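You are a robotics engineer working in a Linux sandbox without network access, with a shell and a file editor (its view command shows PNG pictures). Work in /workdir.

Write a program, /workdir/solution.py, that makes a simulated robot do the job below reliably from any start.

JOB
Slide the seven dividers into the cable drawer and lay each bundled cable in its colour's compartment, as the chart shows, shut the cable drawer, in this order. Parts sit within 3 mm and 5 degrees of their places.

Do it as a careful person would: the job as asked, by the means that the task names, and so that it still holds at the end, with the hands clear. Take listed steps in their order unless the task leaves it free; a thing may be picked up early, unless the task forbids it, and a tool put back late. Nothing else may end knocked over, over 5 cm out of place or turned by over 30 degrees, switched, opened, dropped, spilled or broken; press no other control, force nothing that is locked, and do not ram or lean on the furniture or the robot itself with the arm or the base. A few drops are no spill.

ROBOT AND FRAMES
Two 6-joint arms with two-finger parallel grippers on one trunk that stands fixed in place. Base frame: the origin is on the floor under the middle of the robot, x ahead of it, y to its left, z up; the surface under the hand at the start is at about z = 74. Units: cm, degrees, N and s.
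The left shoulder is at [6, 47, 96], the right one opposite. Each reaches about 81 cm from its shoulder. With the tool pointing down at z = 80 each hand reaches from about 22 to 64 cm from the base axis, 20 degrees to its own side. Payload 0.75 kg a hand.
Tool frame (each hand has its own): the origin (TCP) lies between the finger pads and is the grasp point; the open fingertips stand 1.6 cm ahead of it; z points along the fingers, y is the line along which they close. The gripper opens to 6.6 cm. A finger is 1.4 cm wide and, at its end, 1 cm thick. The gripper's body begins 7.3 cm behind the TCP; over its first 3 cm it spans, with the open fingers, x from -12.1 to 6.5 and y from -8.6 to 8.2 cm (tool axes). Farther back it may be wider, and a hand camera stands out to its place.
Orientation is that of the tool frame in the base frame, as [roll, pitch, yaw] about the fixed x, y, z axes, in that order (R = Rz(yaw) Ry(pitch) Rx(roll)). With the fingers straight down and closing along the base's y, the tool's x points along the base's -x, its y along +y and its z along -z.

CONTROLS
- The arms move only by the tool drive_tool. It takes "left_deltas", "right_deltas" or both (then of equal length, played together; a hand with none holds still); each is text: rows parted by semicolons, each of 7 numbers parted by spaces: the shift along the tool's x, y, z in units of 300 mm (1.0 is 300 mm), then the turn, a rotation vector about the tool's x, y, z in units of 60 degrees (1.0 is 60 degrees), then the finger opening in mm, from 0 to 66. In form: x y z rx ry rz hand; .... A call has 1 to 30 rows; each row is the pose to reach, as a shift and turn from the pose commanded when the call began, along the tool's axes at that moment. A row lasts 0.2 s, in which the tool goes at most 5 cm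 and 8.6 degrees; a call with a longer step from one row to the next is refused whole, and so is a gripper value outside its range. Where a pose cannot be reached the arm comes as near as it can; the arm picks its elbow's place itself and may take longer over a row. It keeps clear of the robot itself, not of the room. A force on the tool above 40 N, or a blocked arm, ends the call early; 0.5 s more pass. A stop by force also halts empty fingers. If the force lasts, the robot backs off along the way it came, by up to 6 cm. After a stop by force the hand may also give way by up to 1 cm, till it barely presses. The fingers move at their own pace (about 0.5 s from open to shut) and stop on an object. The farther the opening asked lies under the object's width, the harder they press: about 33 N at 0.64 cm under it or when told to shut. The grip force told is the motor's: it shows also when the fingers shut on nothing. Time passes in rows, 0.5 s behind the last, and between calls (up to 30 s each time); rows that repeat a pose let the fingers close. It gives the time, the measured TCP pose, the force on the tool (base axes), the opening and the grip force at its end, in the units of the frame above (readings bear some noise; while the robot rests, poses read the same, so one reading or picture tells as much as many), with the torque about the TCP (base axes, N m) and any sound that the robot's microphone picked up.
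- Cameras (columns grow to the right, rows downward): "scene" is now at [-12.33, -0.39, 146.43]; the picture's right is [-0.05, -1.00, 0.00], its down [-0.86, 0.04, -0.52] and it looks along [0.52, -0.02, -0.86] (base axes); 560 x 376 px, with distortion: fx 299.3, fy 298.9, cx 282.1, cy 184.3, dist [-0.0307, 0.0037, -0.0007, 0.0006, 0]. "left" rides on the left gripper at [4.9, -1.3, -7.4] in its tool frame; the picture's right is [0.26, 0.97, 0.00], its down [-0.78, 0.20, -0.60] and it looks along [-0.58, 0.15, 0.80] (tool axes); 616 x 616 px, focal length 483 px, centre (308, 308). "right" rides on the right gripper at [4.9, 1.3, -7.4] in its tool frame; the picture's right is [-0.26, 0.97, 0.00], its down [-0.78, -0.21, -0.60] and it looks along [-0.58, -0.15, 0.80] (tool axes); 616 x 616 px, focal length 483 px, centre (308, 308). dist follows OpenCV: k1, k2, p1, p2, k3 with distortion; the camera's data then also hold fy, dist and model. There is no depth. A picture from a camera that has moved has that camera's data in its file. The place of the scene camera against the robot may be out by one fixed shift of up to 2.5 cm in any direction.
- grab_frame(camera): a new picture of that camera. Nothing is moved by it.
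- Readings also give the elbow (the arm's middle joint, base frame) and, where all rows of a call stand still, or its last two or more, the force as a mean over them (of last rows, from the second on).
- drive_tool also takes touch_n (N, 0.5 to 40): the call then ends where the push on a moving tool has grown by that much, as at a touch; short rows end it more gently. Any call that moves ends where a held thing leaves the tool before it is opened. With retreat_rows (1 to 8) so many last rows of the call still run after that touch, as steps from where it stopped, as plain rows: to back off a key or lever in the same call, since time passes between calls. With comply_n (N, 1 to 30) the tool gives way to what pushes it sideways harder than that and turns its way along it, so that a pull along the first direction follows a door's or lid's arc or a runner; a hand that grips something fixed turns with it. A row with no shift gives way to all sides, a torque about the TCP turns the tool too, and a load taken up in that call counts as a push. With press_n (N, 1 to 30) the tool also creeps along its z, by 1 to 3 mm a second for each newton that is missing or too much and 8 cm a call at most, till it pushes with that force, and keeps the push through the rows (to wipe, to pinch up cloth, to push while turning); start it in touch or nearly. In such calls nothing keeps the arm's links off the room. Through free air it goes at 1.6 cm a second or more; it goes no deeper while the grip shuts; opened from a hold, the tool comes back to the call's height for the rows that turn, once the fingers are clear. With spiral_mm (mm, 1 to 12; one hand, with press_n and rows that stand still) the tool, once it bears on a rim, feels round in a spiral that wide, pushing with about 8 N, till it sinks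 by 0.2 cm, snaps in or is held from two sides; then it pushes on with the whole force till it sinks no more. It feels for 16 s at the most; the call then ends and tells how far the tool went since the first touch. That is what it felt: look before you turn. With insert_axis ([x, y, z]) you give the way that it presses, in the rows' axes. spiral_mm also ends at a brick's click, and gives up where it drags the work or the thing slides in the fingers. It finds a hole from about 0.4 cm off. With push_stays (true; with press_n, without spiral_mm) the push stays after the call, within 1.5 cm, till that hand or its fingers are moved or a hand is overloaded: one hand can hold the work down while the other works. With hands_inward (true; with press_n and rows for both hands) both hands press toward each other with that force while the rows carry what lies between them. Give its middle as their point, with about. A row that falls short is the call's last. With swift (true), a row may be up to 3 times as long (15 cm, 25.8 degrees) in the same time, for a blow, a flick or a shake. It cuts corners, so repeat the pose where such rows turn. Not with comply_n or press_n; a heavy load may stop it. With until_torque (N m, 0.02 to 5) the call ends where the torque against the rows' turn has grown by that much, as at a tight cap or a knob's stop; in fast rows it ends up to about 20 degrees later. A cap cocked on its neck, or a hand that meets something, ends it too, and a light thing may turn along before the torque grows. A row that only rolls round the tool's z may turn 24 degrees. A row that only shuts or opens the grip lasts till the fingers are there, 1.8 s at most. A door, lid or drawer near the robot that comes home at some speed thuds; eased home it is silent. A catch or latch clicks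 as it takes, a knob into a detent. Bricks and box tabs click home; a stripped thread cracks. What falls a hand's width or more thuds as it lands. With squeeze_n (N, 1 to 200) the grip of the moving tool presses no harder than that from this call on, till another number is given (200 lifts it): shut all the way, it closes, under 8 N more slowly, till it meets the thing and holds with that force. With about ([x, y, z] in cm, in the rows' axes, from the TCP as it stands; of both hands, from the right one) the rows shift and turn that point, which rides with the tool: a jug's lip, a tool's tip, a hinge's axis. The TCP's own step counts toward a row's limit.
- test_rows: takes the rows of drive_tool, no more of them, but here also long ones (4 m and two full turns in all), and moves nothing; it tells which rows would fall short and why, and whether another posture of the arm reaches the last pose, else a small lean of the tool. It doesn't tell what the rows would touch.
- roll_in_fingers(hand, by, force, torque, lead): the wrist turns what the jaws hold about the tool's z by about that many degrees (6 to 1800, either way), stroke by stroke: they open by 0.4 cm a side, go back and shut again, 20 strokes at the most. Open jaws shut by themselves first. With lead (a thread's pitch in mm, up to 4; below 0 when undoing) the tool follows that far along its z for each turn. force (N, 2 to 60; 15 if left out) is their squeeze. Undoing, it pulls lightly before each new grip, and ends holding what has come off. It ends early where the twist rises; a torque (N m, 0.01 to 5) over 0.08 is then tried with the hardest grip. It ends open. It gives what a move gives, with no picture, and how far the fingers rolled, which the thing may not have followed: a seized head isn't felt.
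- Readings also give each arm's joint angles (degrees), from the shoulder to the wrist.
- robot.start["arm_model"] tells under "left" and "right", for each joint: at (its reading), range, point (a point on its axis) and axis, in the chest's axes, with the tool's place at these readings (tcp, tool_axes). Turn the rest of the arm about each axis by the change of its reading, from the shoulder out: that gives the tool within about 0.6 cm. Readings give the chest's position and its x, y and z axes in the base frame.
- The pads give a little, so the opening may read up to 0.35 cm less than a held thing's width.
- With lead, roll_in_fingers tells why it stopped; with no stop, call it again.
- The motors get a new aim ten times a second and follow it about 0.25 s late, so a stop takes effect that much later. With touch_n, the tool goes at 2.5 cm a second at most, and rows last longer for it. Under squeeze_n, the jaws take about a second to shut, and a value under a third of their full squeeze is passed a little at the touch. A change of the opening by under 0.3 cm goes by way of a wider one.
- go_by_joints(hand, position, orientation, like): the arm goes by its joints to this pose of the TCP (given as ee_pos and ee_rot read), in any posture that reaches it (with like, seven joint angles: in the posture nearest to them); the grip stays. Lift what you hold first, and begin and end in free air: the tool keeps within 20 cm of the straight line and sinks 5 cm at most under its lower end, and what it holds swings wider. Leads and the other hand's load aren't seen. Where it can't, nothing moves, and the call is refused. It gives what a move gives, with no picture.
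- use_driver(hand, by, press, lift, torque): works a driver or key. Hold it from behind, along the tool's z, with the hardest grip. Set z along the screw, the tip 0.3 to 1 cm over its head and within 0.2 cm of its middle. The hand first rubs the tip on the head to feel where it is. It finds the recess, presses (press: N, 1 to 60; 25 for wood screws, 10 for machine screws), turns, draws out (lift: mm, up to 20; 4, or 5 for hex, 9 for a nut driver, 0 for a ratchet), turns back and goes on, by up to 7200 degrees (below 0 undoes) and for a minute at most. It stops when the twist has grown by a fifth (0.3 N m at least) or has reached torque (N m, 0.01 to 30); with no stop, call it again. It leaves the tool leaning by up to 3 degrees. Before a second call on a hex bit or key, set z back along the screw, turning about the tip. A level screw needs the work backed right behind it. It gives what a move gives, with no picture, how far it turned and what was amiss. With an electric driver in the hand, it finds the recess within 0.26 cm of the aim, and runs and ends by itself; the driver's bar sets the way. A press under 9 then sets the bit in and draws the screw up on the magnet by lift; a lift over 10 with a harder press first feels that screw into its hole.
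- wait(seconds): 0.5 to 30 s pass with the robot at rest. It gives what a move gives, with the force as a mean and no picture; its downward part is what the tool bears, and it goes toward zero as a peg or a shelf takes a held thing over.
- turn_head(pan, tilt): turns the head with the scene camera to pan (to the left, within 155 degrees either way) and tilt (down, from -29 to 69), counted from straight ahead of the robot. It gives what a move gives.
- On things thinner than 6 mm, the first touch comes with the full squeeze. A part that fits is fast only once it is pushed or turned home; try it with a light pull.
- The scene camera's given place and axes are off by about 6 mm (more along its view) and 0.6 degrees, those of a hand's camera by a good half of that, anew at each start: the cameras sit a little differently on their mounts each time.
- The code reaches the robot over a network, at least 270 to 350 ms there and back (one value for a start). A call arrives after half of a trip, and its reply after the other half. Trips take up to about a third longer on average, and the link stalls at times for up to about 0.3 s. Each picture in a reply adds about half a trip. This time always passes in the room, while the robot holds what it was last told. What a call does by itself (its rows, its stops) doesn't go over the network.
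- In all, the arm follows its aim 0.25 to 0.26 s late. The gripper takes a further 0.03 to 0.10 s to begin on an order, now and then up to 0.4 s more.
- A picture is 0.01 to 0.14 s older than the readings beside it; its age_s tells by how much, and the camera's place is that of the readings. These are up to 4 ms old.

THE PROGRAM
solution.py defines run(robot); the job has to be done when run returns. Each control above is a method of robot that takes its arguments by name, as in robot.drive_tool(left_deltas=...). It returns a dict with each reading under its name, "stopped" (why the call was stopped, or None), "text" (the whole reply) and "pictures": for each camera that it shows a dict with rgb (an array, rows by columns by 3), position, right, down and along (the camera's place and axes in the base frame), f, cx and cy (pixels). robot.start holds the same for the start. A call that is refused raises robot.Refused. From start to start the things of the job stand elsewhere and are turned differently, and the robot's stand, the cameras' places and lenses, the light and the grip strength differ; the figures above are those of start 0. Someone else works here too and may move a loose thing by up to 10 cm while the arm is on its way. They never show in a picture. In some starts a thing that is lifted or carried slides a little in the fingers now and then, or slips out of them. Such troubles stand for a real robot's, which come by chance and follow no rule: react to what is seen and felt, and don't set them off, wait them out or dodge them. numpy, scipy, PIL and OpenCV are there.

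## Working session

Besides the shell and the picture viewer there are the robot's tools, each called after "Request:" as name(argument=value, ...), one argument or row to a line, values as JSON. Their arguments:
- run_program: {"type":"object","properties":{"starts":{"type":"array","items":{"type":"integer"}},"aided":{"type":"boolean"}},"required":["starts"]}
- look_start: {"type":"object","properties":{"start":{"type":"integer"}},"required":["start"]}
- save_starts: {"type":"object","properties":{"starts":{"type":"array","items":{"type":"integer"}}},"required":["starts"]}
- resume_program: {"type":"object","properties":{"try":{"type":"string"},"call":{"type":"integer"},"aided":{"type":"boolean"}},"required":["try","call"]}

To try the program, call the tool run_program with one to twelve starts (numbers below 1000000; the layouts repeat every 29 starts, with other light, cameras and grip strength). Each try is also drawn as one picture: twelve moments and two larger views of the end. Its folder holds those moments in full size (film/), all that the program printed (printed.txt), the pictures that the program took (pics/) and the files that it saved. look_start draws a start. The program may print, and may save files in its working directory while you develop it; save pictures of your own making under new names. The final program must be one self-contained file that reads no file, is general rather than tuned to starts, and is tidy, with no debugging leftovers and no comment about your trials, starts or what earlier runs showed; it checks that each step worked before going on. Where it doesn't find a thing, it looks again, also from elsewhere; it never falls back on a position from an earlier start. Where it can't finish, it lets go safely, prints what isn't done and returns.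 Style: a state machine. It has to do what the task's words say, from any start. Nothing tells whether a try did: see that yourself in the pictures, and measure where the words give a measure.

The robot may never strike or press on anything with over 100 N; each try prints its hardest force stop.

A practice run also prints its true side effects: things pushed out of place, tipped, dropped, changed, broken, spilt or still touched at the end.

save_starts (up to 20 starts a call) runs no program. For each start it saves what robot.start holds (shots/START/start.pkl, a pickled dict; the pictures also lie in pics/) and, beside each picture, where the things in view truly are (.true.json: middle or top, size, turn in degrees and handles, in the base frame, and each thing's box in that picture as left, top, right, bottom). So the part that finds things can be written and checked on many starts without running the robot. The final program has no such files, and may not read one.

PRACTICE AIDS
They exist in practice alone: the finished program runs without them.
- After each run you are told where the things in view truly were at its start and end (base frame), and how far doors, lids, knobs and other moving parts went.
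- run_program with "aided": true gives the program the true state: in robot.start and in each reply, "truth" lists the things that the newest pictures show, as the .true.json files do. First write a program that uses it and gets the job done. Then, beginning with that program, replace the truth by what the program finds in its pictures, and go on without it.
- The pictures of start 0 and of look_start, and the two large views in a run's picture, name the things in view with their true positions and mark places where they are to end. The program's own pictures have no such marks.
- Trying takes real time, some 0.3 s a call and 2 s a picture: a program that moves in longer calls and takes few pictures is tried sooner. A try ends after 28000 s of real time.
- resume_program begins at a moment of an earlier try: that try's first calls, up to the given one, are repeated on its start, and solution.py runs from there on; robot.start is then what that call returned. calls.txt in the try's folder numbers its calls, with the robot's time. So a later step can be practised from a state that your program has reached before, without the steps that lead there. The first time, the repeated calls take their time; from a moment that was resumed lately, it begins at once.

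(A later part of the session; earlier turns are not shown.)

```bash
cd /workdir && ls && wc -l src/*.py dev/*.py && cat dev/build.sh dev/lg.sh && cat src/a_head.py src/b_kin.py
```

```text
__pycache__
dev
pics
runs
shots
solution.py
src
start0
    75 src/a_head.py
    46 src/b_kin.py
    84 src/c_shapes.py
    64 src/c_z_room.py
   150 src/d_vision.py
    82 src/e_drawer.py
    63 src/f_divider.py
   129 src/f_z_colour.py
    79 src/f_zz_scene.py
   116 src/f_zzz_stray.py
   298 src/g_arm.py
   260 src/h_dividers.py
   110 src/i_cables.py
   630 src/j_job.py
    70 dev/ba0.py
   111 dev/ba1.py
    37 dev/ba2.py
  2186 dev/base.py
     5 dev/crop.py
     4 dev/ed.py
    18 dev/fake.py
    32 dev/fing.py
    11 dev/ins.py
     6 dev/k.py
    49 dev/lab.py
    12 dev/lay.py
     6 dev/ld.py
    49 dev/lib0.py
     7 dev/m2.py
    10 dev/mont.py
    11 dev/plot.py
    21 dev/reach.py
    22 dev/rect.py
    33 dev/sc.py
    70 dev/spy.py
     8 dev/st.py
    17 dev/st2.py
    15 dev/st3.py
    19 dev/sum.py
    24 dev/sw.py
     8 dev/t1.py
    16 dev/t_bl.py
     6 dev/t_blk.py
     9 dev/t_cab.py
    22 dev/t_cal.py
    21 dev/t_col.py
    15 dev/t_col2.py
    22 dev/t_div.py
    13 dev/t_dp.py
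    23 dev/t_dr.py
     7 dev/t_dv.py
     9 dev/t_dv2.py
    16 dev/t_far.py
    16 dev/t_fing.py
     6 dev/t_fol.py
    13 dev/t_g.py
    24 dev/t_ho.py
     9 dev/t_k.py
    11 dev/t_lab.py
    18 dev/t_lag.py
    20 dev/t_lay.py
    17 dev/t_pl.py
     9 dev/t_rep.py
    23 dev/t_rt.py
    14 dev/t_sc.py
     8 dev/t_sc0.py
    11 dev/t_sil.py
    15 dev/t_sl.py
    17 dev/t_st.py
    19 dev/t_sv.py
    20 dev/t_take.py
    22 dev/t_tone.py
    44 dev/t_tr.py
    11 dev/t_v.py
    36 dev/viz.py
     7 dev/x_cab.py
    32 dev/x_data.py
    26 dev/x_data2.py
    19 dev/x_drop.py
    20 dev/x_dropdata.py
    45 dev/x_ins.py
    21 dev/x_probe.py
    17 dev/x_push.py
    17 dev/x_sing.py
  5813 total
#!/bin/sh
cd /workdir && cat src/*.py > dev/base.py && cat dev/base.py dev/spy.py "$@" > solution.py && python3 -m py_compile solution.py && (python3 -m pyflakes solution.py 2>/dev/null | grep -v redefinition; true)
#!/bin/sh
# lg.sh run from to : condensed log
grep -v -E "^  (cable|neutrals|depth|chart|drawer|calibrated|track)|^  rack \[|^(choose|calibrate|survey|recover|leave_divider|lift_divider|carry_divider) |^    seat" /workdir/runs/$1/log.txt | sed -E 's/ +/ /g; s/\[ /[/g; s/ \]/]/g; s/array//g; s/drive_tool 0\] //; s/\(the readings.*//; s/; the commanded.*//' | cut -c1-${4:-170} | sed -n "$2,$3p"
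"""Fit seven dividers into the cable drawer, sort eight cables into it and shut it.

Lengths are in cm and angles in degrees; poses are 4x4 matrices.  A hand's pose is that of the
point midway between its fingertips, with the tool's axes.
"""
import copy
import itertools
import math

import cv2
import numpy as np
from scipy.optimize import least_squares, linear_sum_assignment
from scipy.spatial.transform import Rotation


# ------------------------------------------------------------------ geometry

def turn(axis, angle):
    c, s = math.cos(math.radians(angle)), math.sin(math.radians(angle))
    return np.array({'x': [[1, 0, 0], [0, c, -s], [0, s, c]],
                     'y': [[c, 0, s], [0, 1, 0], [-s, 0, c]],
                     'z': [[c, -s, 0], [s, c, 0], [0, 0, 1]]}[axis])


def pose(position=(0, 0, 0), rotation=None):
    T = np.eye(4)
    T[:3, 3] = position
    if rotation is not None:
        T[:3, :3] = rotation
    return T


def inverse(T):
    return pose(-T[:3, :3].T @ T[:3, 3], T[:3, :3].T)


def apply(T, points):
    return np.asarray(points, float) @ T[:3, :3].T + T[:3, 3]


def to_vector(T):
    """Shift and rotation vector of a pose."""
    return np.r_[T[:3, 3], Rotation.from_matrix(T[:3, :3]).as_rotvec(degrees=True)]


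def from_vector(v):
    return pose(v[:3], Rotation.from_rotvec(np.array(v[3:]), degrees=True).as_matrix())


def shifted(T, by):
    return pose(by) @ T


def blend(A, B, part):
    return A @ from_vector(part * to_vector(inverse(A) @ B))


def wrap(angle, period=360.0):
    return (angle + period / 2) % period - period / 2


def heading(v):
    return math.degrees(math.atan2(v[1], v[0]))


def level(T, z):
    """The upright pose at height z that lies under this one."""
    return pose([*T[:2, 3], z], turn('z', heading(T[:3, 0])))


def attitude(yaw=0.0, lean=0.0, roll=0.0):
    """Fingers down, then leant so that they point ahead, rolled to the left, and yawed."""
    return turn('z', yaw) @ turn('x', roll) @ turn('y', 180 - lean)


# ------------------------------------------------------------------ kinematics

UPPER_ARM, FOREARM, WRIST_TO_TCP, TCP_TO_TIP = 30.59, 30.0, 19.97, 1.6
ELBOW_OFFSET = 11.23
SHOULDERS = {'left': np.array([6.0, 47.0, 96.0]), 'right': np.array([6.0, -47.0, 96.0])}
JOINT_SIGNS = {'left': np.array([-1, 1, 1, -1, 1, -1]), 'right': np.ones(6)}
JOINT_LOW = np.array([-172, -100, 14, -172, -102, -172])
JOINT_HIGH = np.array([172, 68.5, 175, 172, 123, 172])


def elbow_and_wrist(side, q):
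    waist = turn('z', q[0])
    elbow = SHOULDERS[side] + UPPER_ARM * waist @ turn('y', q[1] + ELBOW_OFFSET)[:, 2]
    return elbow, elbow + FOREARM * waist @ turn('y', q[1] + q[2])[:, 2]


def forward(side, q):
    """The fingertips' pose at these joint angles."""
    R = turn('z', q[0]) @ turn('y', q[1] + q[2]) @ turn('z', q[3]) @ turn('y', q[4]) @ turn('z', q[5])
    return pose(elbow_and_wrist(side, q)[1] + (WRIST_TO_TCP + TCP_TO_TIP) * R[:, 2], R)


def postures(side, T):
    """The joint angles that give this pose, one set for each way of bending the wrist; none if it is too far."""
    w = T[:3, 3] - (WRIST_TO_TCP + TCP_TO_TIP) * T[:3, 2] - SHOULDERS[side]
    d = np.linalg.norm(w)
    if not 5 < d < UPPER_ARM + FOREARM:
        return []
    slope = np.degrees(np.arccos(w[2] / d))
    upper = slope - np.degrees(np.arccos((UPPER_ARM ** 2 + d * d - FOREARM ** 2) / (2 * UPPER_ARM * d)))
    fore = slope + np.degrees(np.arccos((FOREARM ** 2 + d * d - UPPER_ARM ** 2) / (2 * FOREARM * d)))
    M = (turn('z', heading(w)) @ turn('y', fore)).T @ T[:3, :3]
    arm = [heading(w), upper - ELBOW_OFFSET, fore - upper + ELBOW_OFFSET]
    roll, spin = heading(M[:, 2]), heading([-M[2, 0], M[2, 1]])
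    bend = np.degrees(np.arccos(np.clip(M[2, 2], -1, 1)))
    return [np.array(arm + [roll, bend, spin]), np.array(arm + [wrap(roll + 180), -bend, wrap(spin + 180)])]


def in_range(q):
    return (q > JOINT_LOW).all() and (q < JOINT_HIGH).all()


def nearest_posture(side, T, like):
    return min(postures(side, T), key=lambda q: np.abs(q - like).sum(), default=None)
```

```bash
cd /workdir && cat src/g_arm.py src/c_shapes.py
```

```text
# ------------------------------------------------------------------ the arms

OPEN, SHUT = 6.6, 0.0
TCP = pose([0, 0, -TCP_TO_TIP])
TIP_OFFSET = pose([0.4, 0, -0.1])
NOTHING = np.zeros((0, 3))
STRETCHED = 27


class Setback(Exception):
    """A step did not work as meant; the state machine decides what to do about it."""


class Arm:
    """One arm.  Its poses are in the world frame, once it has been calibrated against the drawer."""

    def __init__(self, robot, side, room):
        self.robot, self.side, self.room, self.sign = robot, side, room, 1 if side == 'left' else -1
        self.take(robot.start)
        first = robot.start.get('pictures', {}).get(side) or robot.grab_frame(camera=side)['pictures'][side]
        self.read_mount = inverse(forward(side, self.joints)) @ Picture(first).camera
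        self.mount = inverse(TIP_OFFSET) @ self.read_mount
        self.offsets, self.shift = np.zeros(6), np.zeros(3)
        self.aim = forward(side, self.joints)
        self.sense, self.bias = np.zeros(6), np.zeros((2, 6))
        self.opening, self.load, self.held, self.stopped = OPEN, NOTHING, None, None
        self.random = np.random.default_rng(0)

    def take(self, reply):
        """Note the readings of a reply."""
        self.gap = reply[f'{self.side}_finger_gap']
        self.force = np.array(reply[f'{self.side}_force'])
        self.joints = np.delete(reply[f'{self.side}_joint angles'], 2) * JOINT_SIGNS[self.side]
        rotation = Rotation.from_euler('xyz', reply[f'{self.side}_ee_rot'], degrees=True).as_matrix()
        self.read = pose(reply[f'{self.side}_ee_pos'], rotation) @ inverse(TCP)
        self.refine_joints(self.read)

    def refine_joints(self, read):
        finer = nearest_posture(self.side, read, self.joints)
        if finer is not None and np.abs(finer - self.joints).max() < 2:
            self.joints = finer

    def pose_at(self, q):
        return shifted(forward(self.side, q + self.offsets), self.shift) @ TIP_OFFSET

    @property
    def pose(self):
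        return self.pose_at(self.joints)

    def postures(self, T):
        found = postures(self.side, shifted(T @ inverse(TIP_OFFSET), -self.shift))
        return [q - self.offsets for q in found if in_range(q - self.offsets)]

    def look(self, fingers=(-1, 1)):
        picture = Picture(self.robot.grab_frame(camera=self.side)['pictures'][self.side])
        self.refine_joints(picture.camera @ inverse(self.read_mount))
        picture.joints, picture.camera = self.joints, self.pose @ self.mount
        picture.mask_fingers(self.mount, self.gap, fingers)
        return picture

    def calibrate(self, sightings):
        """Fit the joints' zero errors and the shoulder's place to (joint angles, true camera pose) pairs.

        Returns the distance that is left for each pair."""
        def errors(x):
            self.offsets, self.shift = x[:6], x[6:]
            return np.array([to_vector(inverse(self.pose_at(q)) @ camera @ inverse(self.mount)) for q, camera in sightings])

        def misfit(x):
            return np.r_[(errors(x) / np.repeat([0.15, 0.3], 3)).ravel(), x / [1.2, 0.7, 0.7, 4, 4, 4, 2, 2, 1]]

        return np.linalg.norm(errors(least_squares(misfit, np.zeros(9), loss='soft_l1').x)[:, :3], axis=1)

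    # Planning

    def next_posture(self, T, q):
        """The posture next to q for this pose; with the wrist nearly straight, one that comes close to it."""
        exact = min(self.postures(T), key=lambda other: np.abs(other - q).sum(), default=None)
        if exact is not None and np.abs(exact - q).max() < 15:
            return exact
        if abs(q[4]) > 25:
            return None

        def misfit(other):
            return np.r_[to_vector(inverse(T) @ self.pose_at(other)) * np.repeat([10, 1], 3), 0.1 * (other - q)]

        near = least_squares(misfit, q, method='lm', xtol=1e-4).x
        return near if in_range(near) and np.abs(misfit(near)[:6]).max() < 3 else None

    def line(self, start, goals, step=2.0):
        """Postures along straight lines through the goals, or None if the arm cannot follow them."""
        path, T = [start], self.pose_at(start)
        for goal in goals:
            v = to_vector(inverse(T) @ goal)
            count = int(np.ceil(max(np.linalg.norm(v[:3]) / step, np.linalg.norm(v[3:]) / 5, 0.1)))
            for k in range(1, count + 1):
                path.append(self.next_posture(blend(T, goal, k / count), path[-1]))
                if path[-1] is None:
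                    return None
            T = goal
        return path[1:]

    def sweep(self, corners):
        """Postures along straight lines in joint space, near enough to each other to be rows of a call."""
        path = [corners[0]]
        for start, end in zip(corners, corners[1:]):
            count = 1 + int(np.abs(end - start).max() / 7)
            while True:
                leg = np.linspace(start, end, count + 1)
                poses = [forward(self.side, q) @ TCP for q in leg]
                steps = np.array([to_vector(inverse(A) @ B) for A, B in zip(poses, poses[1:])]).reshape(-1, 2, 3)
                excess = (np.linalg.norm(steps, axis=2) / [3.6, 6.8]).max()
                if excess <= 1:
                    break
                count = 1 + int(count * excess)
            path += list(leg[1:])
        return path[1:]

    def clearance(self, path, gap=None, load=None, ignore=()):
        """For each posture, the room that is left around the arm, the hand and what it carries."""
        hand = np.concatenate([hand_points(self.gap if gap is None else gap), self.load if load is None else load])
        joints = np.array([elbow_and_wrist(self.side, q) for q in path]) + self.shift
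        forearm = joints[:, :1] + np.linspace(0, 1, 8)[:, None] * (joints[:, 1:] - joints[:, :1])
        return np.minimum(self.room.clearance(np.array([apply(self.pose_at(q), hand) for q in path]), ignore),
                          self.room.clearance(forearm, ignore) - LINK_RADIUS)

    def posture_for(self, goals, margin=0.0, **shape):
        """The handiest posture at the first goal from which the arm gets through the others, or None."""
        for q in sorted(self.postures(goals[0]), key=lambda q: abs(q[3]) + 0.3 * abs(q[5])):
            path = self.line(q, goals)
            if path and min(p[2] for p in path) > STRETCHED and self.clearance(path, **shape).min() > margin:
                return q
        return None

    def strain(self, T):
        """How near this pose brings the arm to being stretched, folded, twisted or straight in the wrist."""
        return min((max(0, 35 - abs(q[4])) / 8 + max(0, 55 - q[2], q[2] - 135) / 15 + abs(q[3]) / 90 + abs(q[5]) / 180
                    for q in self.postures(T)), default=np.inf)

    def viewpoint(self, target, attitudes, distance=24.0):
        """A posture, in the first of the attitudes that is free, with the target in sight clear of the fingers."""
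        for R in attitudes:
            q = self.posture_for([pose(target - R @ apply(self.mount, np.array([0, -0.25, 1]) * distance), R)], 2.0, gap=OPEN)
            if q is not None:
                return q
        return None

    def raised(self, q, height):
        """The posture whose wrist stands higher by this much, with the wrist's joints as they are."""
        lifted = self.postures(shifted(self.pose_at(q), [0, 0, height]))
        return np.r_[lifted[0][:3], q[3:]] if lifted else q + [0, -height, 0, 0, 0, 0]

    def detours(self, start, goal, tries):
        yield []
        for height in (4, 8, 14):
            yield from ([self.raised((start + goal) / 2, height)], [self.raised(start, height), self.raised(goal, height)])
        for spread in np.linspace(0.3, 1.5, tries):
            middle = (start + goal) / 2 + [0, -8, 0, 0, 0, 0] + self.random.normal(0, [15, 15, 15, 25, 25, 25]) * spread
            middle = np.clip(middle, JOINT_LOW + 1, JOINT_HIGH - 1)
            yield [self.raised(start, 4), middle, self.raised(goal, 4)] if self.random.random() < 0.5 else [middle]

    def free_paths(self, goal):
        """Paths to this posture that keep a margin, which narrows towards their ends."""
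        ends = self.clearance([self.joints, goal])
        for margin, tries in ((3.0, 20), (1.5, 60), (0.7, 150)):
            for vias in self.detours(self.joints, goal, tries):
                path = self.sweep([self.joints, *vias, goal])
                growth = 0.1 * margin * (np.arange(len(path)) - 1)
                needed = np.minimum(margin, np.minimum(ends[0] + growth, ends[1] + growth[::-1]))
                if all(map(in_range, vias)) and (self.clearance(path) > needed).all():
                    yield path

    def swing(self, path):
        """How far a path swings the hand's load back towards the robot, or high above the table."""
        x, _, z = np.array([(self.pose_at(q) @ self.held)[:3, 3] for q in path]).T
        return max(0, min(x[0], x[-1], 33) - x.min() - 2) + max(0, z.max() - max(z[0], z[-1], 102) - 2) / 2

    def route(self, goal):
        """A free path to this posture; with a load, one that swings it as little as can be found."""
        options = []
        for path in itertools.islice(self.free_paths(goal), 20):
            options.append((0 if self.held is None else self.swing(path), path))
            if options[-1][0] == 0:
                break
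        if not options:
            raise Setback(f'the {self.side} arm finds no free way')
        return min(options, key=lambda option: option[0])[1]

    # Moving

    def lag(self, q, sense):
        """How far gravity and friction leave each joint from its aim when it moves in this sense."""
        upper = UPPER_ARM * np.sin(np.radians(q[1] + ELBOW_OFFSET)) / 30
        weight = forward(self.side, q) @ [0, 0, -13, 1]
        fore = (weight[:3] - SHOULDERS[self.side]) @ turn('z', q[0])[:, 0] / 30 - upper
        load = 0.78 * upper + 0.57 * fore
        wrist = [forward(self.side, q)[2, 2] - forward(self.side, q + np.eye(6)[j])[2, 2] for j in (3, 4)]
        sag = np.array([0, load, 0.37, 31 * wrist[0], 33 * wrist[1], 0])
        friction = np.array([0.15, 0.36 + 0.38 * abs(load), 0.36, 0.1, 0.13, 0.07])
        return sag - sense * friction + self.bias[(sense > 0).astype(int), range(6)]

    def drive(self, aims, opening=None, **options):
        """Send the aims as rows.  Returns whether they ran to their end."""
        self.opening = self.opening if opening is None else opening
        aims = subdivided([self.aim] + aims)
        for first in range(0, len(aims), 30):
            batch = aims[first:first + 30]
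            rows = [to_vector(inverse(self.aim @ TCP) @ T @ TCP) / np.repeat([30, 60], 3) for T in batch]
            text = ';'.join(' '.join(f'{x:.6f}' for x in row) + f' {10 * self.opening:.1f}' for row in rows)
            reply = self.robot.drive_tool(**{f'{self.side}_deltas': text}, **options)
            self.take(reply)
            self.stopped = reply['stopped']
            finished = not self.stopped and 'out of reach' not in reply['text']
            self.aim = batch[-1] if finished else self.read
            if self.held is not None and (self.gap < 0.1 or 'left the tool' in str(self.stopped)):
                raise Setback(f'the {self.side} hand lost what it held')
            if not finished:
                return False
        return True

    def follow(self, path, opening=None, touching=False, **options):
        """Drive through the postures, allowing for the joints' lag."""
        aims, turning = [], self.joints
        start = self.joints  #dbg
        for q in path:
            moving = np.abs(q - turning) > [0.05, 0.1, 0.1, 0.15, 0.15, 0.15]
            self.sense, turning = np.where(moving, np.sign(q - turning), self.sense), np.where(moving, q, turning)
            aims.append(forward(self.side, q - self.lag(q, self.sense)))
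        finished = self.drive(aims + aims[-1:], opening, **options)
        dump('follow', self.side, np.array(path), start, self.joints, self.sense, self.bias.copy(), touching, finished, np.array([q - self.lag(q, self.sense) for q in path[-1:]]))  #dbg
        if finished and not touching:
            error = np.clip(self.joints - path[-1], -0.6, 0.6)
            self.bias[(self.sense > 0).astype(int), range(6)] += error * [0.6, 0.6, 0.6, 0.25, 0.25, 0.25]
        return finished

    def move(self, *goals, step=2.0, touching=False, **options):
        """Go in straight lines through the goals; only a move that is meant to touch may end early."""
        path = self.line(self.joints, goals, step)
        if path is None:
            raise Setback(f'the {self.side} arm cannot get there')
        if not self.follow(path, touching=touching, **options) and not touching:
            raise Setback(f'the {self.side} arm was stopped')

    def settle(self, goal, within=0.2, tries=3):
        """Correct until the fingertips are within this distance of the goal."""
        for _ in range(tries):
            if np.linalg.norm(self.pose[:3, 3] - goal[:3, 3]) > within:
                self.move(goal)

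    def travel(self, q, opening=None):
        """Go through free air to this posture."""
        if q is None:
            raise Setback(f'the {self.side} arm cannot get there')
        for _ in range(2):
            finished = self.follow(self.route(q) + [q], opening)
            if finished and (np.abs(self.joints - q) < [5, 5, 5, 30, 8, 30]).all():
                return
            log('   travel off', self.joints, q)  #dbg
            if self.stopped:
                break
        raise Setback(f'the {self.side} arm was held up on its way')

    def rise(self, height):
        """Go straight up, as far towards this height as the arm can."""
        for part in (1, 0.6, 0.3):
            path = self.line(self.joints, [shifted(self.pose, [0, 0, part * height])], 1.0)
            if path:
                self.follow(path, touching=True)
                return

    def park(self):
        """Stand by the arm's own shoulder, clear of the other arm and of the head's view."""
        T = pose([22, 45 * self.sign, 104], attitude())
        if np.linalg.norm(self.pose[:3, 3] - T[:3, 3]) > 6:
            self.travel(self.posture_for([T], load=NOTHING))

    def grip(self, opening, **options):
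        self.drive([self.aim] * 3, opening, **options)

    def hold(self, held, solid):
        """Note that a thing of this shape sits in the hand with this pose."""
        self.held, self.load = from_vector(to_vector(held)), apply(held, box_points(solid, 2.5))

    def let_go(self, opening):
        self.held, self.load = None, NOTHING
        self.grip(opening)


def subdivided(poses):
    """The poses after the first, with more put in wherever a step is too long for one row."""
    rows = []
    for A, B in zip(poses, poses[1:]):
        step = to_vector(inverse(A @ TCP) @ B @ TCP)
        count = 1 + int(max(np.linalg.norm(step[:3]) / 4.8, np.linalg.norm(step[3:]) / 8.3))
        rows += [blend(A, B, k / count) for k in range(1, count + 1)]
    return rows


# ------------------------------------------------------------------ shapes of the things

COLOURS = ('white', 'grey', 'black', 'blue', 'green', 'yellow', 'pink', 'red')
TABLE_Z = 74.0

# The drawer's frame: origin in the middle of its floor, x towards its back.
FLOOR_Z = 75.8
PITCH = 6.0
HALF_INSIDE, BLOCK_X, BLOCK_TOP, WALL_TOP, GROOVE = 7.53, 7.0, 3.6, 4.0, 0.46
PANEL_X, PANEL_Y, PANEL_FOOT, PANEL_TOP = -9.09, 24.96, -0.78, 5.42
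SIDE_IN, SIDE_OUT, BACK_OUT = 23.81, 24.78, 8.27
CABINET_X, CABINET_Y, CABINET_OPENING, CABINET_TOP = 7.95, 26.75, 5.8, 7.35
LABEL_WIDTH, LABEL_HEIGHT, LABEL_X, LABEL_Z = 3.63, 1.83, 6.95, 2.235

# A divider's frame: origin in its middle, x along it, z up.
DIVIDER = np.array([14.9, 0.4, 4.0])
DIVIDER_BOX = np.array([-DIVIDER / 2, DIVIDER / 2])


def compartment_y(index):
    return (3.5 - index) * PITCH


def groove_y(index):
    return (3 - index) * PITCH


def box(x0, x1, y0, y1, z0, z1):
    return np.sort([[x0, y0, z0], [x1, y1, z1]], axis=0)


def divider_solids(grooves):
    return [box(-HALF_INSIDE, HALF_INSIDE, groove_y(k) - 0.25, groove_y(k) + 0.25, 0, DIVIDER[2]) for k in grooves]


def label_corners(index):
    corners = np.array([[0, 1, 1], [0, -1, 1], [0, -1, -1], [0, 1, -1]]) * [0, LABEL_WIDTH / 2, LABEL_HEIGHT / 2]
    return corners + [LABEL_X, compartment_y(index), LABEL_Z]


LABEL_RIMS = np.array([(c[k - 1], c[k]) for c in map(label_corners, range(len(COLOURS))) for k in range(4)])
GROOVE_RIMS = np.array([[[BLOCK_X, groove_y(k) + side * GROOVE / 2, z] for z in (0.2, BLOCK_TOP - 0.2)]
                        for k in range(7) for side in (-1, 1)])


def drawer_shape():
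    """The drawer's clearly visible edges and the solid boxes that may hide them."""
    edges, solids = list(LABEL_RIMS), []
    for index in range(len(COLOURS)):
        low, high = compartment_y(index) + np.array([-1, 1]) * (PITCH - GROOVE) / 2
        edges.append(([BLOCK_X, low, 0], [BLOCK_X, high, 0]))
        solids.append(box(BLOCK_X, HALF_INSIDE, low, high, 0, BLOCK_TOP))
    for s in (-1, 1):
        edges += [([-HALF_INSIDE, s * y, WALL_TOP], [BLOCK_X, s * y, WALL_TOP]) for y in (SIDE_IN, SIDE_OUT)]
        edges.append(([-BLOCK_X, s * SIDE_IN, 0], [BLOCK_X, s * SIDE_IN, 0]))
        edges.append(([PANEL_X, s * PANEL_Y, PANEL_TOP], [-HALF_INSIDE, s * PANEL_Y, PANEL_TOP]))
        solids.append(box(-HALF_INSIDE, BACK_OUT, s * SIDE_IN, s * SIDE_OUT, -0.5, WALL_TOP))
    for x, z in ((BACK_OUT, WALL_TOP), (-HALF_INSIDE, PANEL_TOP), (PANEL_X, PANEL_FOOT)):
        edges.append(([x, -SIDE_IN, z], [x, SIDE_IN, z]))
    solids.append(FRONT_PANEL)
    solids.append(box(-HALF_INSIDE, BACK_OUT, -SIDE_IN, SIDE_IN, -0.5, 0))
    return np.array(edges, float), solids


FRONT_PANEL = box(PANEL_X, -HALF_INSIDE, -PANEL_Y, PANEL_Y, PANEL_FOOT, PANEL_TOP)
HANDLE = box(-13.1, PANEL_X, -6.5, 6.5, 3.0, 4.2)
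CABINET = box(CABINET_X, CABINET_X + 20, -CABINET_Y, CABINET_Y, -2, CABINET_TOP)
CABINET_ROOF = box(CABINET_X, CABINET_X + 20, -CABINET_Y, CABINET_Y, CABINET_OPENING, CABINET_TOP)
CHART = box(CABINET_X + 1, CABINET_X + 20, -23, 23, 0, 42)
DRAWER_EDGES, DRAWER_SOLIDS = drawer_shape()
TRAVEL = 17.0


# The hand's frame: origin between the fingertips.  The finger on the +y side, at no opening:
FINGER = np.array([[0.52, 0, 0], [-0.52, 0, 0], [0.52, 0.25, 0], [-0.52, 0.25, 0], [1.7, 2.75, -6],
                   [1.9, 0.65, -6], [-2.7, 0.6, -6], [-2.7, 1.6, -6], [2.4, 2.9, -7.2], [2.4, 0.7, -7.2]])
FINGER_OUTLINE = np.array([[[0.515, 0, 0], [-0.515, 0, 0]], [[0.515, 0, 0], [0.909, 0.914, -2]],
                           [[-0.515, 0, 0], [-1.229, 0.198, -2]]])


def finger_points(points, side, gap):
    return (np.asarray(points, float) + [0, gap / 2, 0]) * [1, side, 1]
```

```bash
cd /workdir && cat src/j_job.py | sed -n 1,330p
```

```text
# ------------------------------------------------------------------ the job

HEAD_POSES = ((0, 50), (18, 54), (-18, 54), (0, 60))
MOST_SETBACKS = 16

# Views of the drawer for calibrating the left arm: (point looked at, yaws, leans, distance).
CALIBRATION_VIEWS = (((0, 10, 2), (-50, -40, -30), (30, 20, 10), 44),
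                     ((0, 14, 2), (10, 0, -10, -20), (20, 30, 10), 36),
                     ((0, 18, 2), (-15, -25, -40), (8, 18, 30), 28),
                     ((2, 14, 2), (-55, -45), (22, 30, 40), 28),
                     ((2, 17, 2), (-25, -35, -45), (38, 30), 22),
                     ((2, 8, 2), (0, -12, -24, -36, -48), (30, 40), 25))


class Job:
    """The state machine.  Each state is a method that returns the next state, or None at the end."""

    def __init__(self, robot):
        self.robot, self.room = robot, Room()
        self.arms = [Arm(robot, side, self.room) for side in ('left', 'right')]
        self.room.put('table', np.eye(4), [TABLE])
        self.room.put('stand', np.eye(4), STAND)
        self.room.put('unseen', np.eye(4), [box(20, 50, -70, 70, 0, 82), box(50, 90, -70, 70, 0, 84)])
        self.open_drawer = self.head_error = self.order = self.table = self.rack = None
        self.uncalibrated, self.depth, self.pushes, self.is_shut = list(self.arms), 0.0, 0, False
        self.slots, self.filled, self.cables, self.laid, self.blocked = list(range(7)), [], {}, [], []
        self.arm = self.groove = self.colour = self.spot = self.stray = self.last_seen = self.way = None
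        self.misses, self.tries, self.stray_waits, self.gentle_grips = 0, 0, False, {}

    def run(self):
        state, setbacks = self.survey, 0
        while state:
            log(state.__name__, self.robot.n, self.robot.t)  #dbg
            try:
                state = state()
            except (Setback, self.robot.Refused) as trouble:
                print(f'{state.__name__}: {trouble}')
                log('SETBACK', state.__name__, trouble, self.robot.n); save_state(self)  #dbg
                setbacks, self.misses = setbacks + 1, self.misses + 1
                state = self.recover if setbacks < MOST_SETBACKS else self.give_up if state != self.give_up else None
        self.report()

    def report(self):
        undone = [f'the divider of groove {k + 1}' for k in range(7) if k not in self.filled]
        undone += [f'the {colour} cable' for colour in COLOURS if colour not in self.laid]
        undone += [] if self.is_shut else ['shutting the drawer']
        print('Not done: ' + ', '.join(undone) if undone else 'Done.')

    # What is known of the room

    @property
    def drawer(self):
        return self.open_drawer @ pose([self.depth, 0, 0])

    def furniture(self):
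        """The drawer and its cabinet, as things that hide others."""
        return [(self.drawer, DRAWER_SOLIDS + [HANDLE]), (self.open_drawer, [CABINET, CHART])]

    def refresh_room(self):
        self.room.remove('unseen')
        for name, (T, solids) in zip(('drawer', 'cabinet'), self.furniture()):
            self.room.put(name, T, solids)
        self.room.put('dividers', self.drawer, divider_solids(self.filled))
        if self.rack is not None:
            self.room.put('rack', self.rack, rack_solids(self.slots))
        self.room.put('stray', self.stray, [] if self.stray is None else [DIVIDER_BOX])
        for colour in COLOURS:
            self.room.remove(colour)
        for colour, cable in self.cables.items():
            self.room.put(colour, cable, [CABLE_BOX])

    def other(self, arm):
        return self.arms[1 - self.arms.index(arm)]

    def engage(self, arm):
        """Make this the working arm; the other one gets out of its way."""
        self.other(arm).park()
        self.arm = arm
        return arm

    def head_picture(self, pan, tilt):
        self.robot.turn_head(pan=pan, tilt=tilt)
        picture = Picture(self.robot.grab_frame(camera='scene')['pictures']['scene'])
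        if self.head_error is not None:
            picture.camera = picture.camera @ self.head_error
        dump('scene', picture)  #dbg
        return picture

    def sight_drawer(self, picture):
        """The drawer's pose as a hand's picture shows it, or None; notes it if the drawer has slid."""
        for slide in (0.4, 2.5, 8):
            drawer = track_drawer(picture, self.drawer, self.filled, slide)
            if drawer is not None:
                depth = (inverse(self.open_drawer) @ drawer)[0, 3]
                self.depth = depth if depth > 0.45 else 0.0
                self.refresh_room()
                return drawer
        return None

    def sight_open_drawer(self, picture):
        drawer = self.sight_drawer(picture)
        if self.depth > 0:
            raise Setback('the drawer is not fully open')
        return drawer

    # Finding things

    def survey(self):
        """Look over the table from the head, from one head pose after another until all is found."""
        for arm in sorted(self.arms, key=lambda a: a is not self.arm):
            arm.park()
        for pan, tilt in HEAD_POSES:
            picture = self.head_picture(pan, tilt)
            if self.find_drawer(picture) and self.find_loose_things(picture):
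                return self.calibrate if self.uncalibrated else self.choose
        raise Setback('not everything is in sight')

    def find_drawer(self, picture):
        if self.open_drawer is None:
            found = locate_drawer(picture)
            if found is None:
                return False
            self.open_drawer, self.head_error = found[0], inverse(picture.camera) @ found[1]
            picture.camera = found[1]
        depth = depth_of(picture, self.open_drawer)
        if depth is not None and abs(depth - self.depth) > 1.2:
            self.depth = depth if depth > 1.2 else 0.0
        self.order = self.order or read_chart(picture, self.open_drawer)
        return self.order is not None

    def find_loose_things(self, picture):
        rack = locate_rack(picture, self.slots, self.furniture())
        if rack is not None and (self.rack is None or np.abs(rack - self.rack)[:2, [0, 3]].dot([14, 1]).max() > 1.5):
            self.rack = rack
        hands = [(arm.pose, hand_solids(arm.gap)) for arm in self.arms]
        plan = Plan(picture, pose([46, 0, CABLE_Z]), 27, 68, 0.3, self.furniture() + hands)
        self.table = plan.keep_to_table()
        self.cables = find_cables(plan, self.loose_colours())
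        self.refresh_room()
        return rack is not None or not self.slots if len(self.filled) < 7 else len(self.cables) == len(self.loose_colours())

    def loose_colours(self):
        """The colours of the cables that are neither laid nor in a hand."""
        holding = len(self.filled) == 7 and any(arm.held is not None for arm in self.arms)
        return [colour for colour in COLOURS if colour not in self.laid and not (holding and colour == self.colour)]

    def calibrate(self):
        """Learn where an arm's hand and camera truly are by looking at the drawer from several postures."""
        arm, pictures = self.engage(self.uncalibrated[0]), []
        for target, yaws, leans, distance in CALIBRATION_VIEWS:
            attitudes = [attitude(yaw * arm.sign, lean) for yaw in yaws for lean in leans]
            q = arm.viewpoint(apply(self.drawer, np.multiply(target, [1, arm.sign, 1])), attitudes, distance)
            if q is not None:
                arm.travel(q, OPEN)
                pictures.append(arm.look())
        mount = fit_mount(pictures, arm.mount, arm.gap) if pictures else None
        if mount is None:
            raise Setback(f'the {arm.side} camera does not show its fingers')
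        arm.mount = mount
        dump('calibrate', arm.side, mount, arm.gap, self.drawer, *pictures)  #dbg
        for _ in range(2):
            sightings = []
            for picture in pictures:
                picture.mask_fingers(mount, arm.gap)
                fit = fit_drawer(picture, inverse(arm.pose_at(picture.joints) @ mount) @ self.drawer, self.order)
                sightings += [(picture.joints, self.drawer @ inverse(fit.T))] if fit else []
            errors = arm.calibrate(sightings) if len(sightings) >= 3 else np.zeros(0)
            log('  calibrated', len(pictures), errors, arm.offsets, arm.shift)  #dbg
        if (errors < 0.5).sum() < 3:
            raise Setback(f'the {arm.side} camera does not show the drawer well enough')
        self.uncalibrated.remove(arm)
        self.room.put('stand', pose(arm.shift), STAND)
        return self.calibrate if self.uncalibrated else self.choose

    def choose(self):
        """Go on with the first step of the job that is not done."""
        self.refresh_room()
        holder = next((arm for arm in self.arms if arm.held is not None), None)
        if holder is None and len(self.filled) + len(self.slots) < 7 and not (self.slots and self.stray_waits):
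            return self.find_stray
        if self.depth > 0 and not self.blocked and len(self.laid) < len(COLOURS):
            return self.reopen
        if holder is not None:
            self.arm = holder
            return self.lay_cable if len(self.filled) == 7 else self.carry_divider
        if len(self.filled) < 7:
            return self.take_divider
        if len(self.laid) < len(COLOURS):
            return self.take_cable if self.cables else self.survey
        return self.shut

    def nearest_arms(self, T):
        return sorted(self.arms, key=lambda arm: -arm.sign * T[1, 3])

    def pick_plan(self, plans):
        """The first of these plans; after setbacks a later one, so that the same thing is not tried over and over."""
        plans = list(itertools.islice(plans, 1 + self.misses // 2))
        return plans[-1] if plans else None

    # Dividers

    def empty_grooves(self):
        return [groove for groove in range(7) if groove not in self.filled]

    def fitting_grips(self, arm):
        """The grips with which this arm can fill some empty groove, those for the leftmost first.

        A groove is reached for, with a grip near the divider's end, only if neither arm gets there otherwise."""
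        def reaches(hand, grips):
            return (grip for grip in grips if fitting_posture(hand, self.drawer, groove, inverse(grip), 0.6) is not None)

        for groove in self.empty_grooves():
            yield from reaches(arm, FITTING_GRIPS)
            if all(next(reaches(hand, FITTING_GRIPS), None) is None for hand in self.arms):
                yield from reaches(arm, REACHING_GRIPS)

    def divider_plans(self, dividers, arms, movable, way=STRAIGHT_UP):
        """Ways to take a divider, which is given in each pose that it may be faced in: (arm, pose, grip, posture).

        Those that may brush the movable things come last."""
        for ignore, arm in itertools.product(((), movable), arms):
            face_grips = [*itertools.islice(self.fitting_grips(arm), 2), *PLAIN_GRIPS]
            holds = [(divider, grip) for grip in face_grips for divider in dividers if (divider @ grip)[2, 2] < -0.55]
            holds += [hold for pair in zip(*([(d, grip) for grip in cross_grips(d)] for d in dividers[:2])) for hold in pair]
            for divider, grip in holds:
                q = taking_posture(arm, divider, grip, way, ignore)
                if q is not None:
                    yield arm, divider, grip, q

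    def take_divider(self):
        """Find the leftmost divider in the rack and close on it; if it is not there twice, count it as a stray."""
        divider = self.rack @ in_slot(self.slots[0])
        arms = self.nearest_arms(divider)
        arm = self.engage(next(self.divider_plans([divider], arms, ['stray']), arms)[0])
        arm.travel(side_view(arm, divider), OPEN)
        rack, score = fit_rack(arm.look(), self.rack, self.slots, 8, self.furniture())
        log('  rack', self.slots[0], to_vector(inverse(self.rack) @ rack)[[0, 1, 5]], round(float(score), 2), 'true', true_offset(arm, rack @ in_slot(self.slots[0])))  #dbg
        if score < 0.3 or np.linalg.norm((rack - self.rack)[:3, 3]) > 2:
            raise Setback('the rack is not where it was')
        self.rack = rack
        self.refresh_room()
        plan = self.pick_plan(self.divider_plans([rack @ in_slot(self.slots[0])], [arm], ['stray']))
        if plan is None:
            raise Setback('the next divider is out of reach')
        try:
            take_divider(*plan)
        except Setback:
            if self.misses:
                self.last_seen = rack @ in_slot(self.slots.pop(0))
            raise
        self.slots.pop(0)
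        self.way = STRAIGHT_UP
        return self.lift_divider

    def lift_divider(self):
        self.tries, self.stray_waits = 0, False
        self.refresh_room()
        self.arm.move(*(shifted(self.arm.pose, shift) for shift in self.way), step=1.0, touching=True)
        return self.carry_divider

    def look_down_on(self, point):
        """Pictures of a place on the table from several sides, by the hand that gets the most of them."""
        sides = ((-60, -45, -30), (60, 45, 30), (0, -15, 15))
        views = {arm: [q for yaws in sides for q in [arm.viewpoint(point, [
            attitude(yaw - 11 * arm.sign, lean) for yaw in yaws for lean in (0, -10, 10, 20, 30)], 30)] if q is not None]
            for arm in self.nearest_arms(pose(point))}
        arm, pictures = self.engage(max(views, key=lambda a: len(views[a]))), []
        for q in views[arm]:
            arm.travel(q, OPEN)
            pictures.append(arm.look())
        return pictures

    def stray_places(self):
        """Where to look for a missing divider: where it was last seen, where the head sees spare wood, and elsewhere."""
        yield self.last_seen
        for arm in self.arms:
            arm.park()
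        picture = self.head_picture(*HEAD_POSES[0])
        picture.free &= picture.outline_of(np.c_[self.table, np.full(len(self.table), TABLE_Z)])
        yield search_divider([picture], pose([45, 0, TABLE_Z + 2]), 60, *self.known_things())[0]
        yield from (self.rack, self.drawer @ pose([0, 12, 0]), self.drawer @ pose([0, -12, 0]))

    def known_things(self):
        """All that may hide a stray divider, and those of these things that could be taken for one."""
        wooden = [(self.rack, rack_solids(self.slots)[1:]), (self.drawer, divider_solids(self.filled)), (self.open_drawer, [CHART])]
        return wooden + self.furniture() + [(self.rack, [RACK_BLOCK])], wooden

    def find_stray(self):
        """Search for a divider that is neither in the rack nor in a groove."""
        self.stray = None
        for place in self.stray_places():
            place = level(place, TABLE_Z + 2)
            self.room.put('stray', place, [box(-8, 8, -8, 8, 0, 6)])
            pictures = self.look_down_on(place[:3, 3])
            self.stray = find_stray_divider(pictures, place, *self.known_things()) if len(pictures) > 1 else None
            if self.stray is not None:
                log('  STRAY', self.robot.n, self.stray[:3, 3], eul(self.stray), 'true', true_stray(self.arm, self.stray))  #dbg
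                self.last_seen = self.stray
                return self.take_stray
        self.stray_waits = True
        raise Setback('a divider is missing')

    def take_stray(self):
        """Take hold of the stray divider; if the fingers find no room round it, empty the rack or move the drawer first."""
        self.refresh_room()
        self.way = self.room.way_out(apply(self.stray, box_points(DIVIDER_BOX, 1.0)), ('stray', 'table', 'rack', *COLOURS))
        faced, arms = [self.stray @ flip for flip in FLIPS], self.nearest_arms(self.stray)
        plan = None if self.way is None else self.pick_plan(self.divider_plans(faced, arms, COLOURS, self.way))
        if plan is None:
            self.stray_waits = True
            if self.slots:
                return self.choose
            if self.stray[0, 3] < self.drawer[0, 3] + PANEL_X + 3:
                self.slide(0.0 if self.depth > 4 else 8.0)
            raise Setback('the fingers find no room round the dropped divider')
        log('  stray grip', plan[0].side, to_vector(plan[2]), width_in(plan[2]), self.way.ravel())  #dbg
        self.engage(plan[0])
        take_divider(*plan)
        self.stray = None
        return self.lift_divider

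    def carry_divider(self):
        """Take the held divider to an empty groove if the hand and its grip suit one, else pass it on.

        If that gets nowhere, put it down, to take it up afresh."""
        arm = self.arm
        self.tries += 1 if see_held_divider(arm, arm.look()) else 2
        if self.tries > 5:
            return self.put_aside
        for self.groove in self.empty_grooves() if suits_fitting(arm.held) else []:
```

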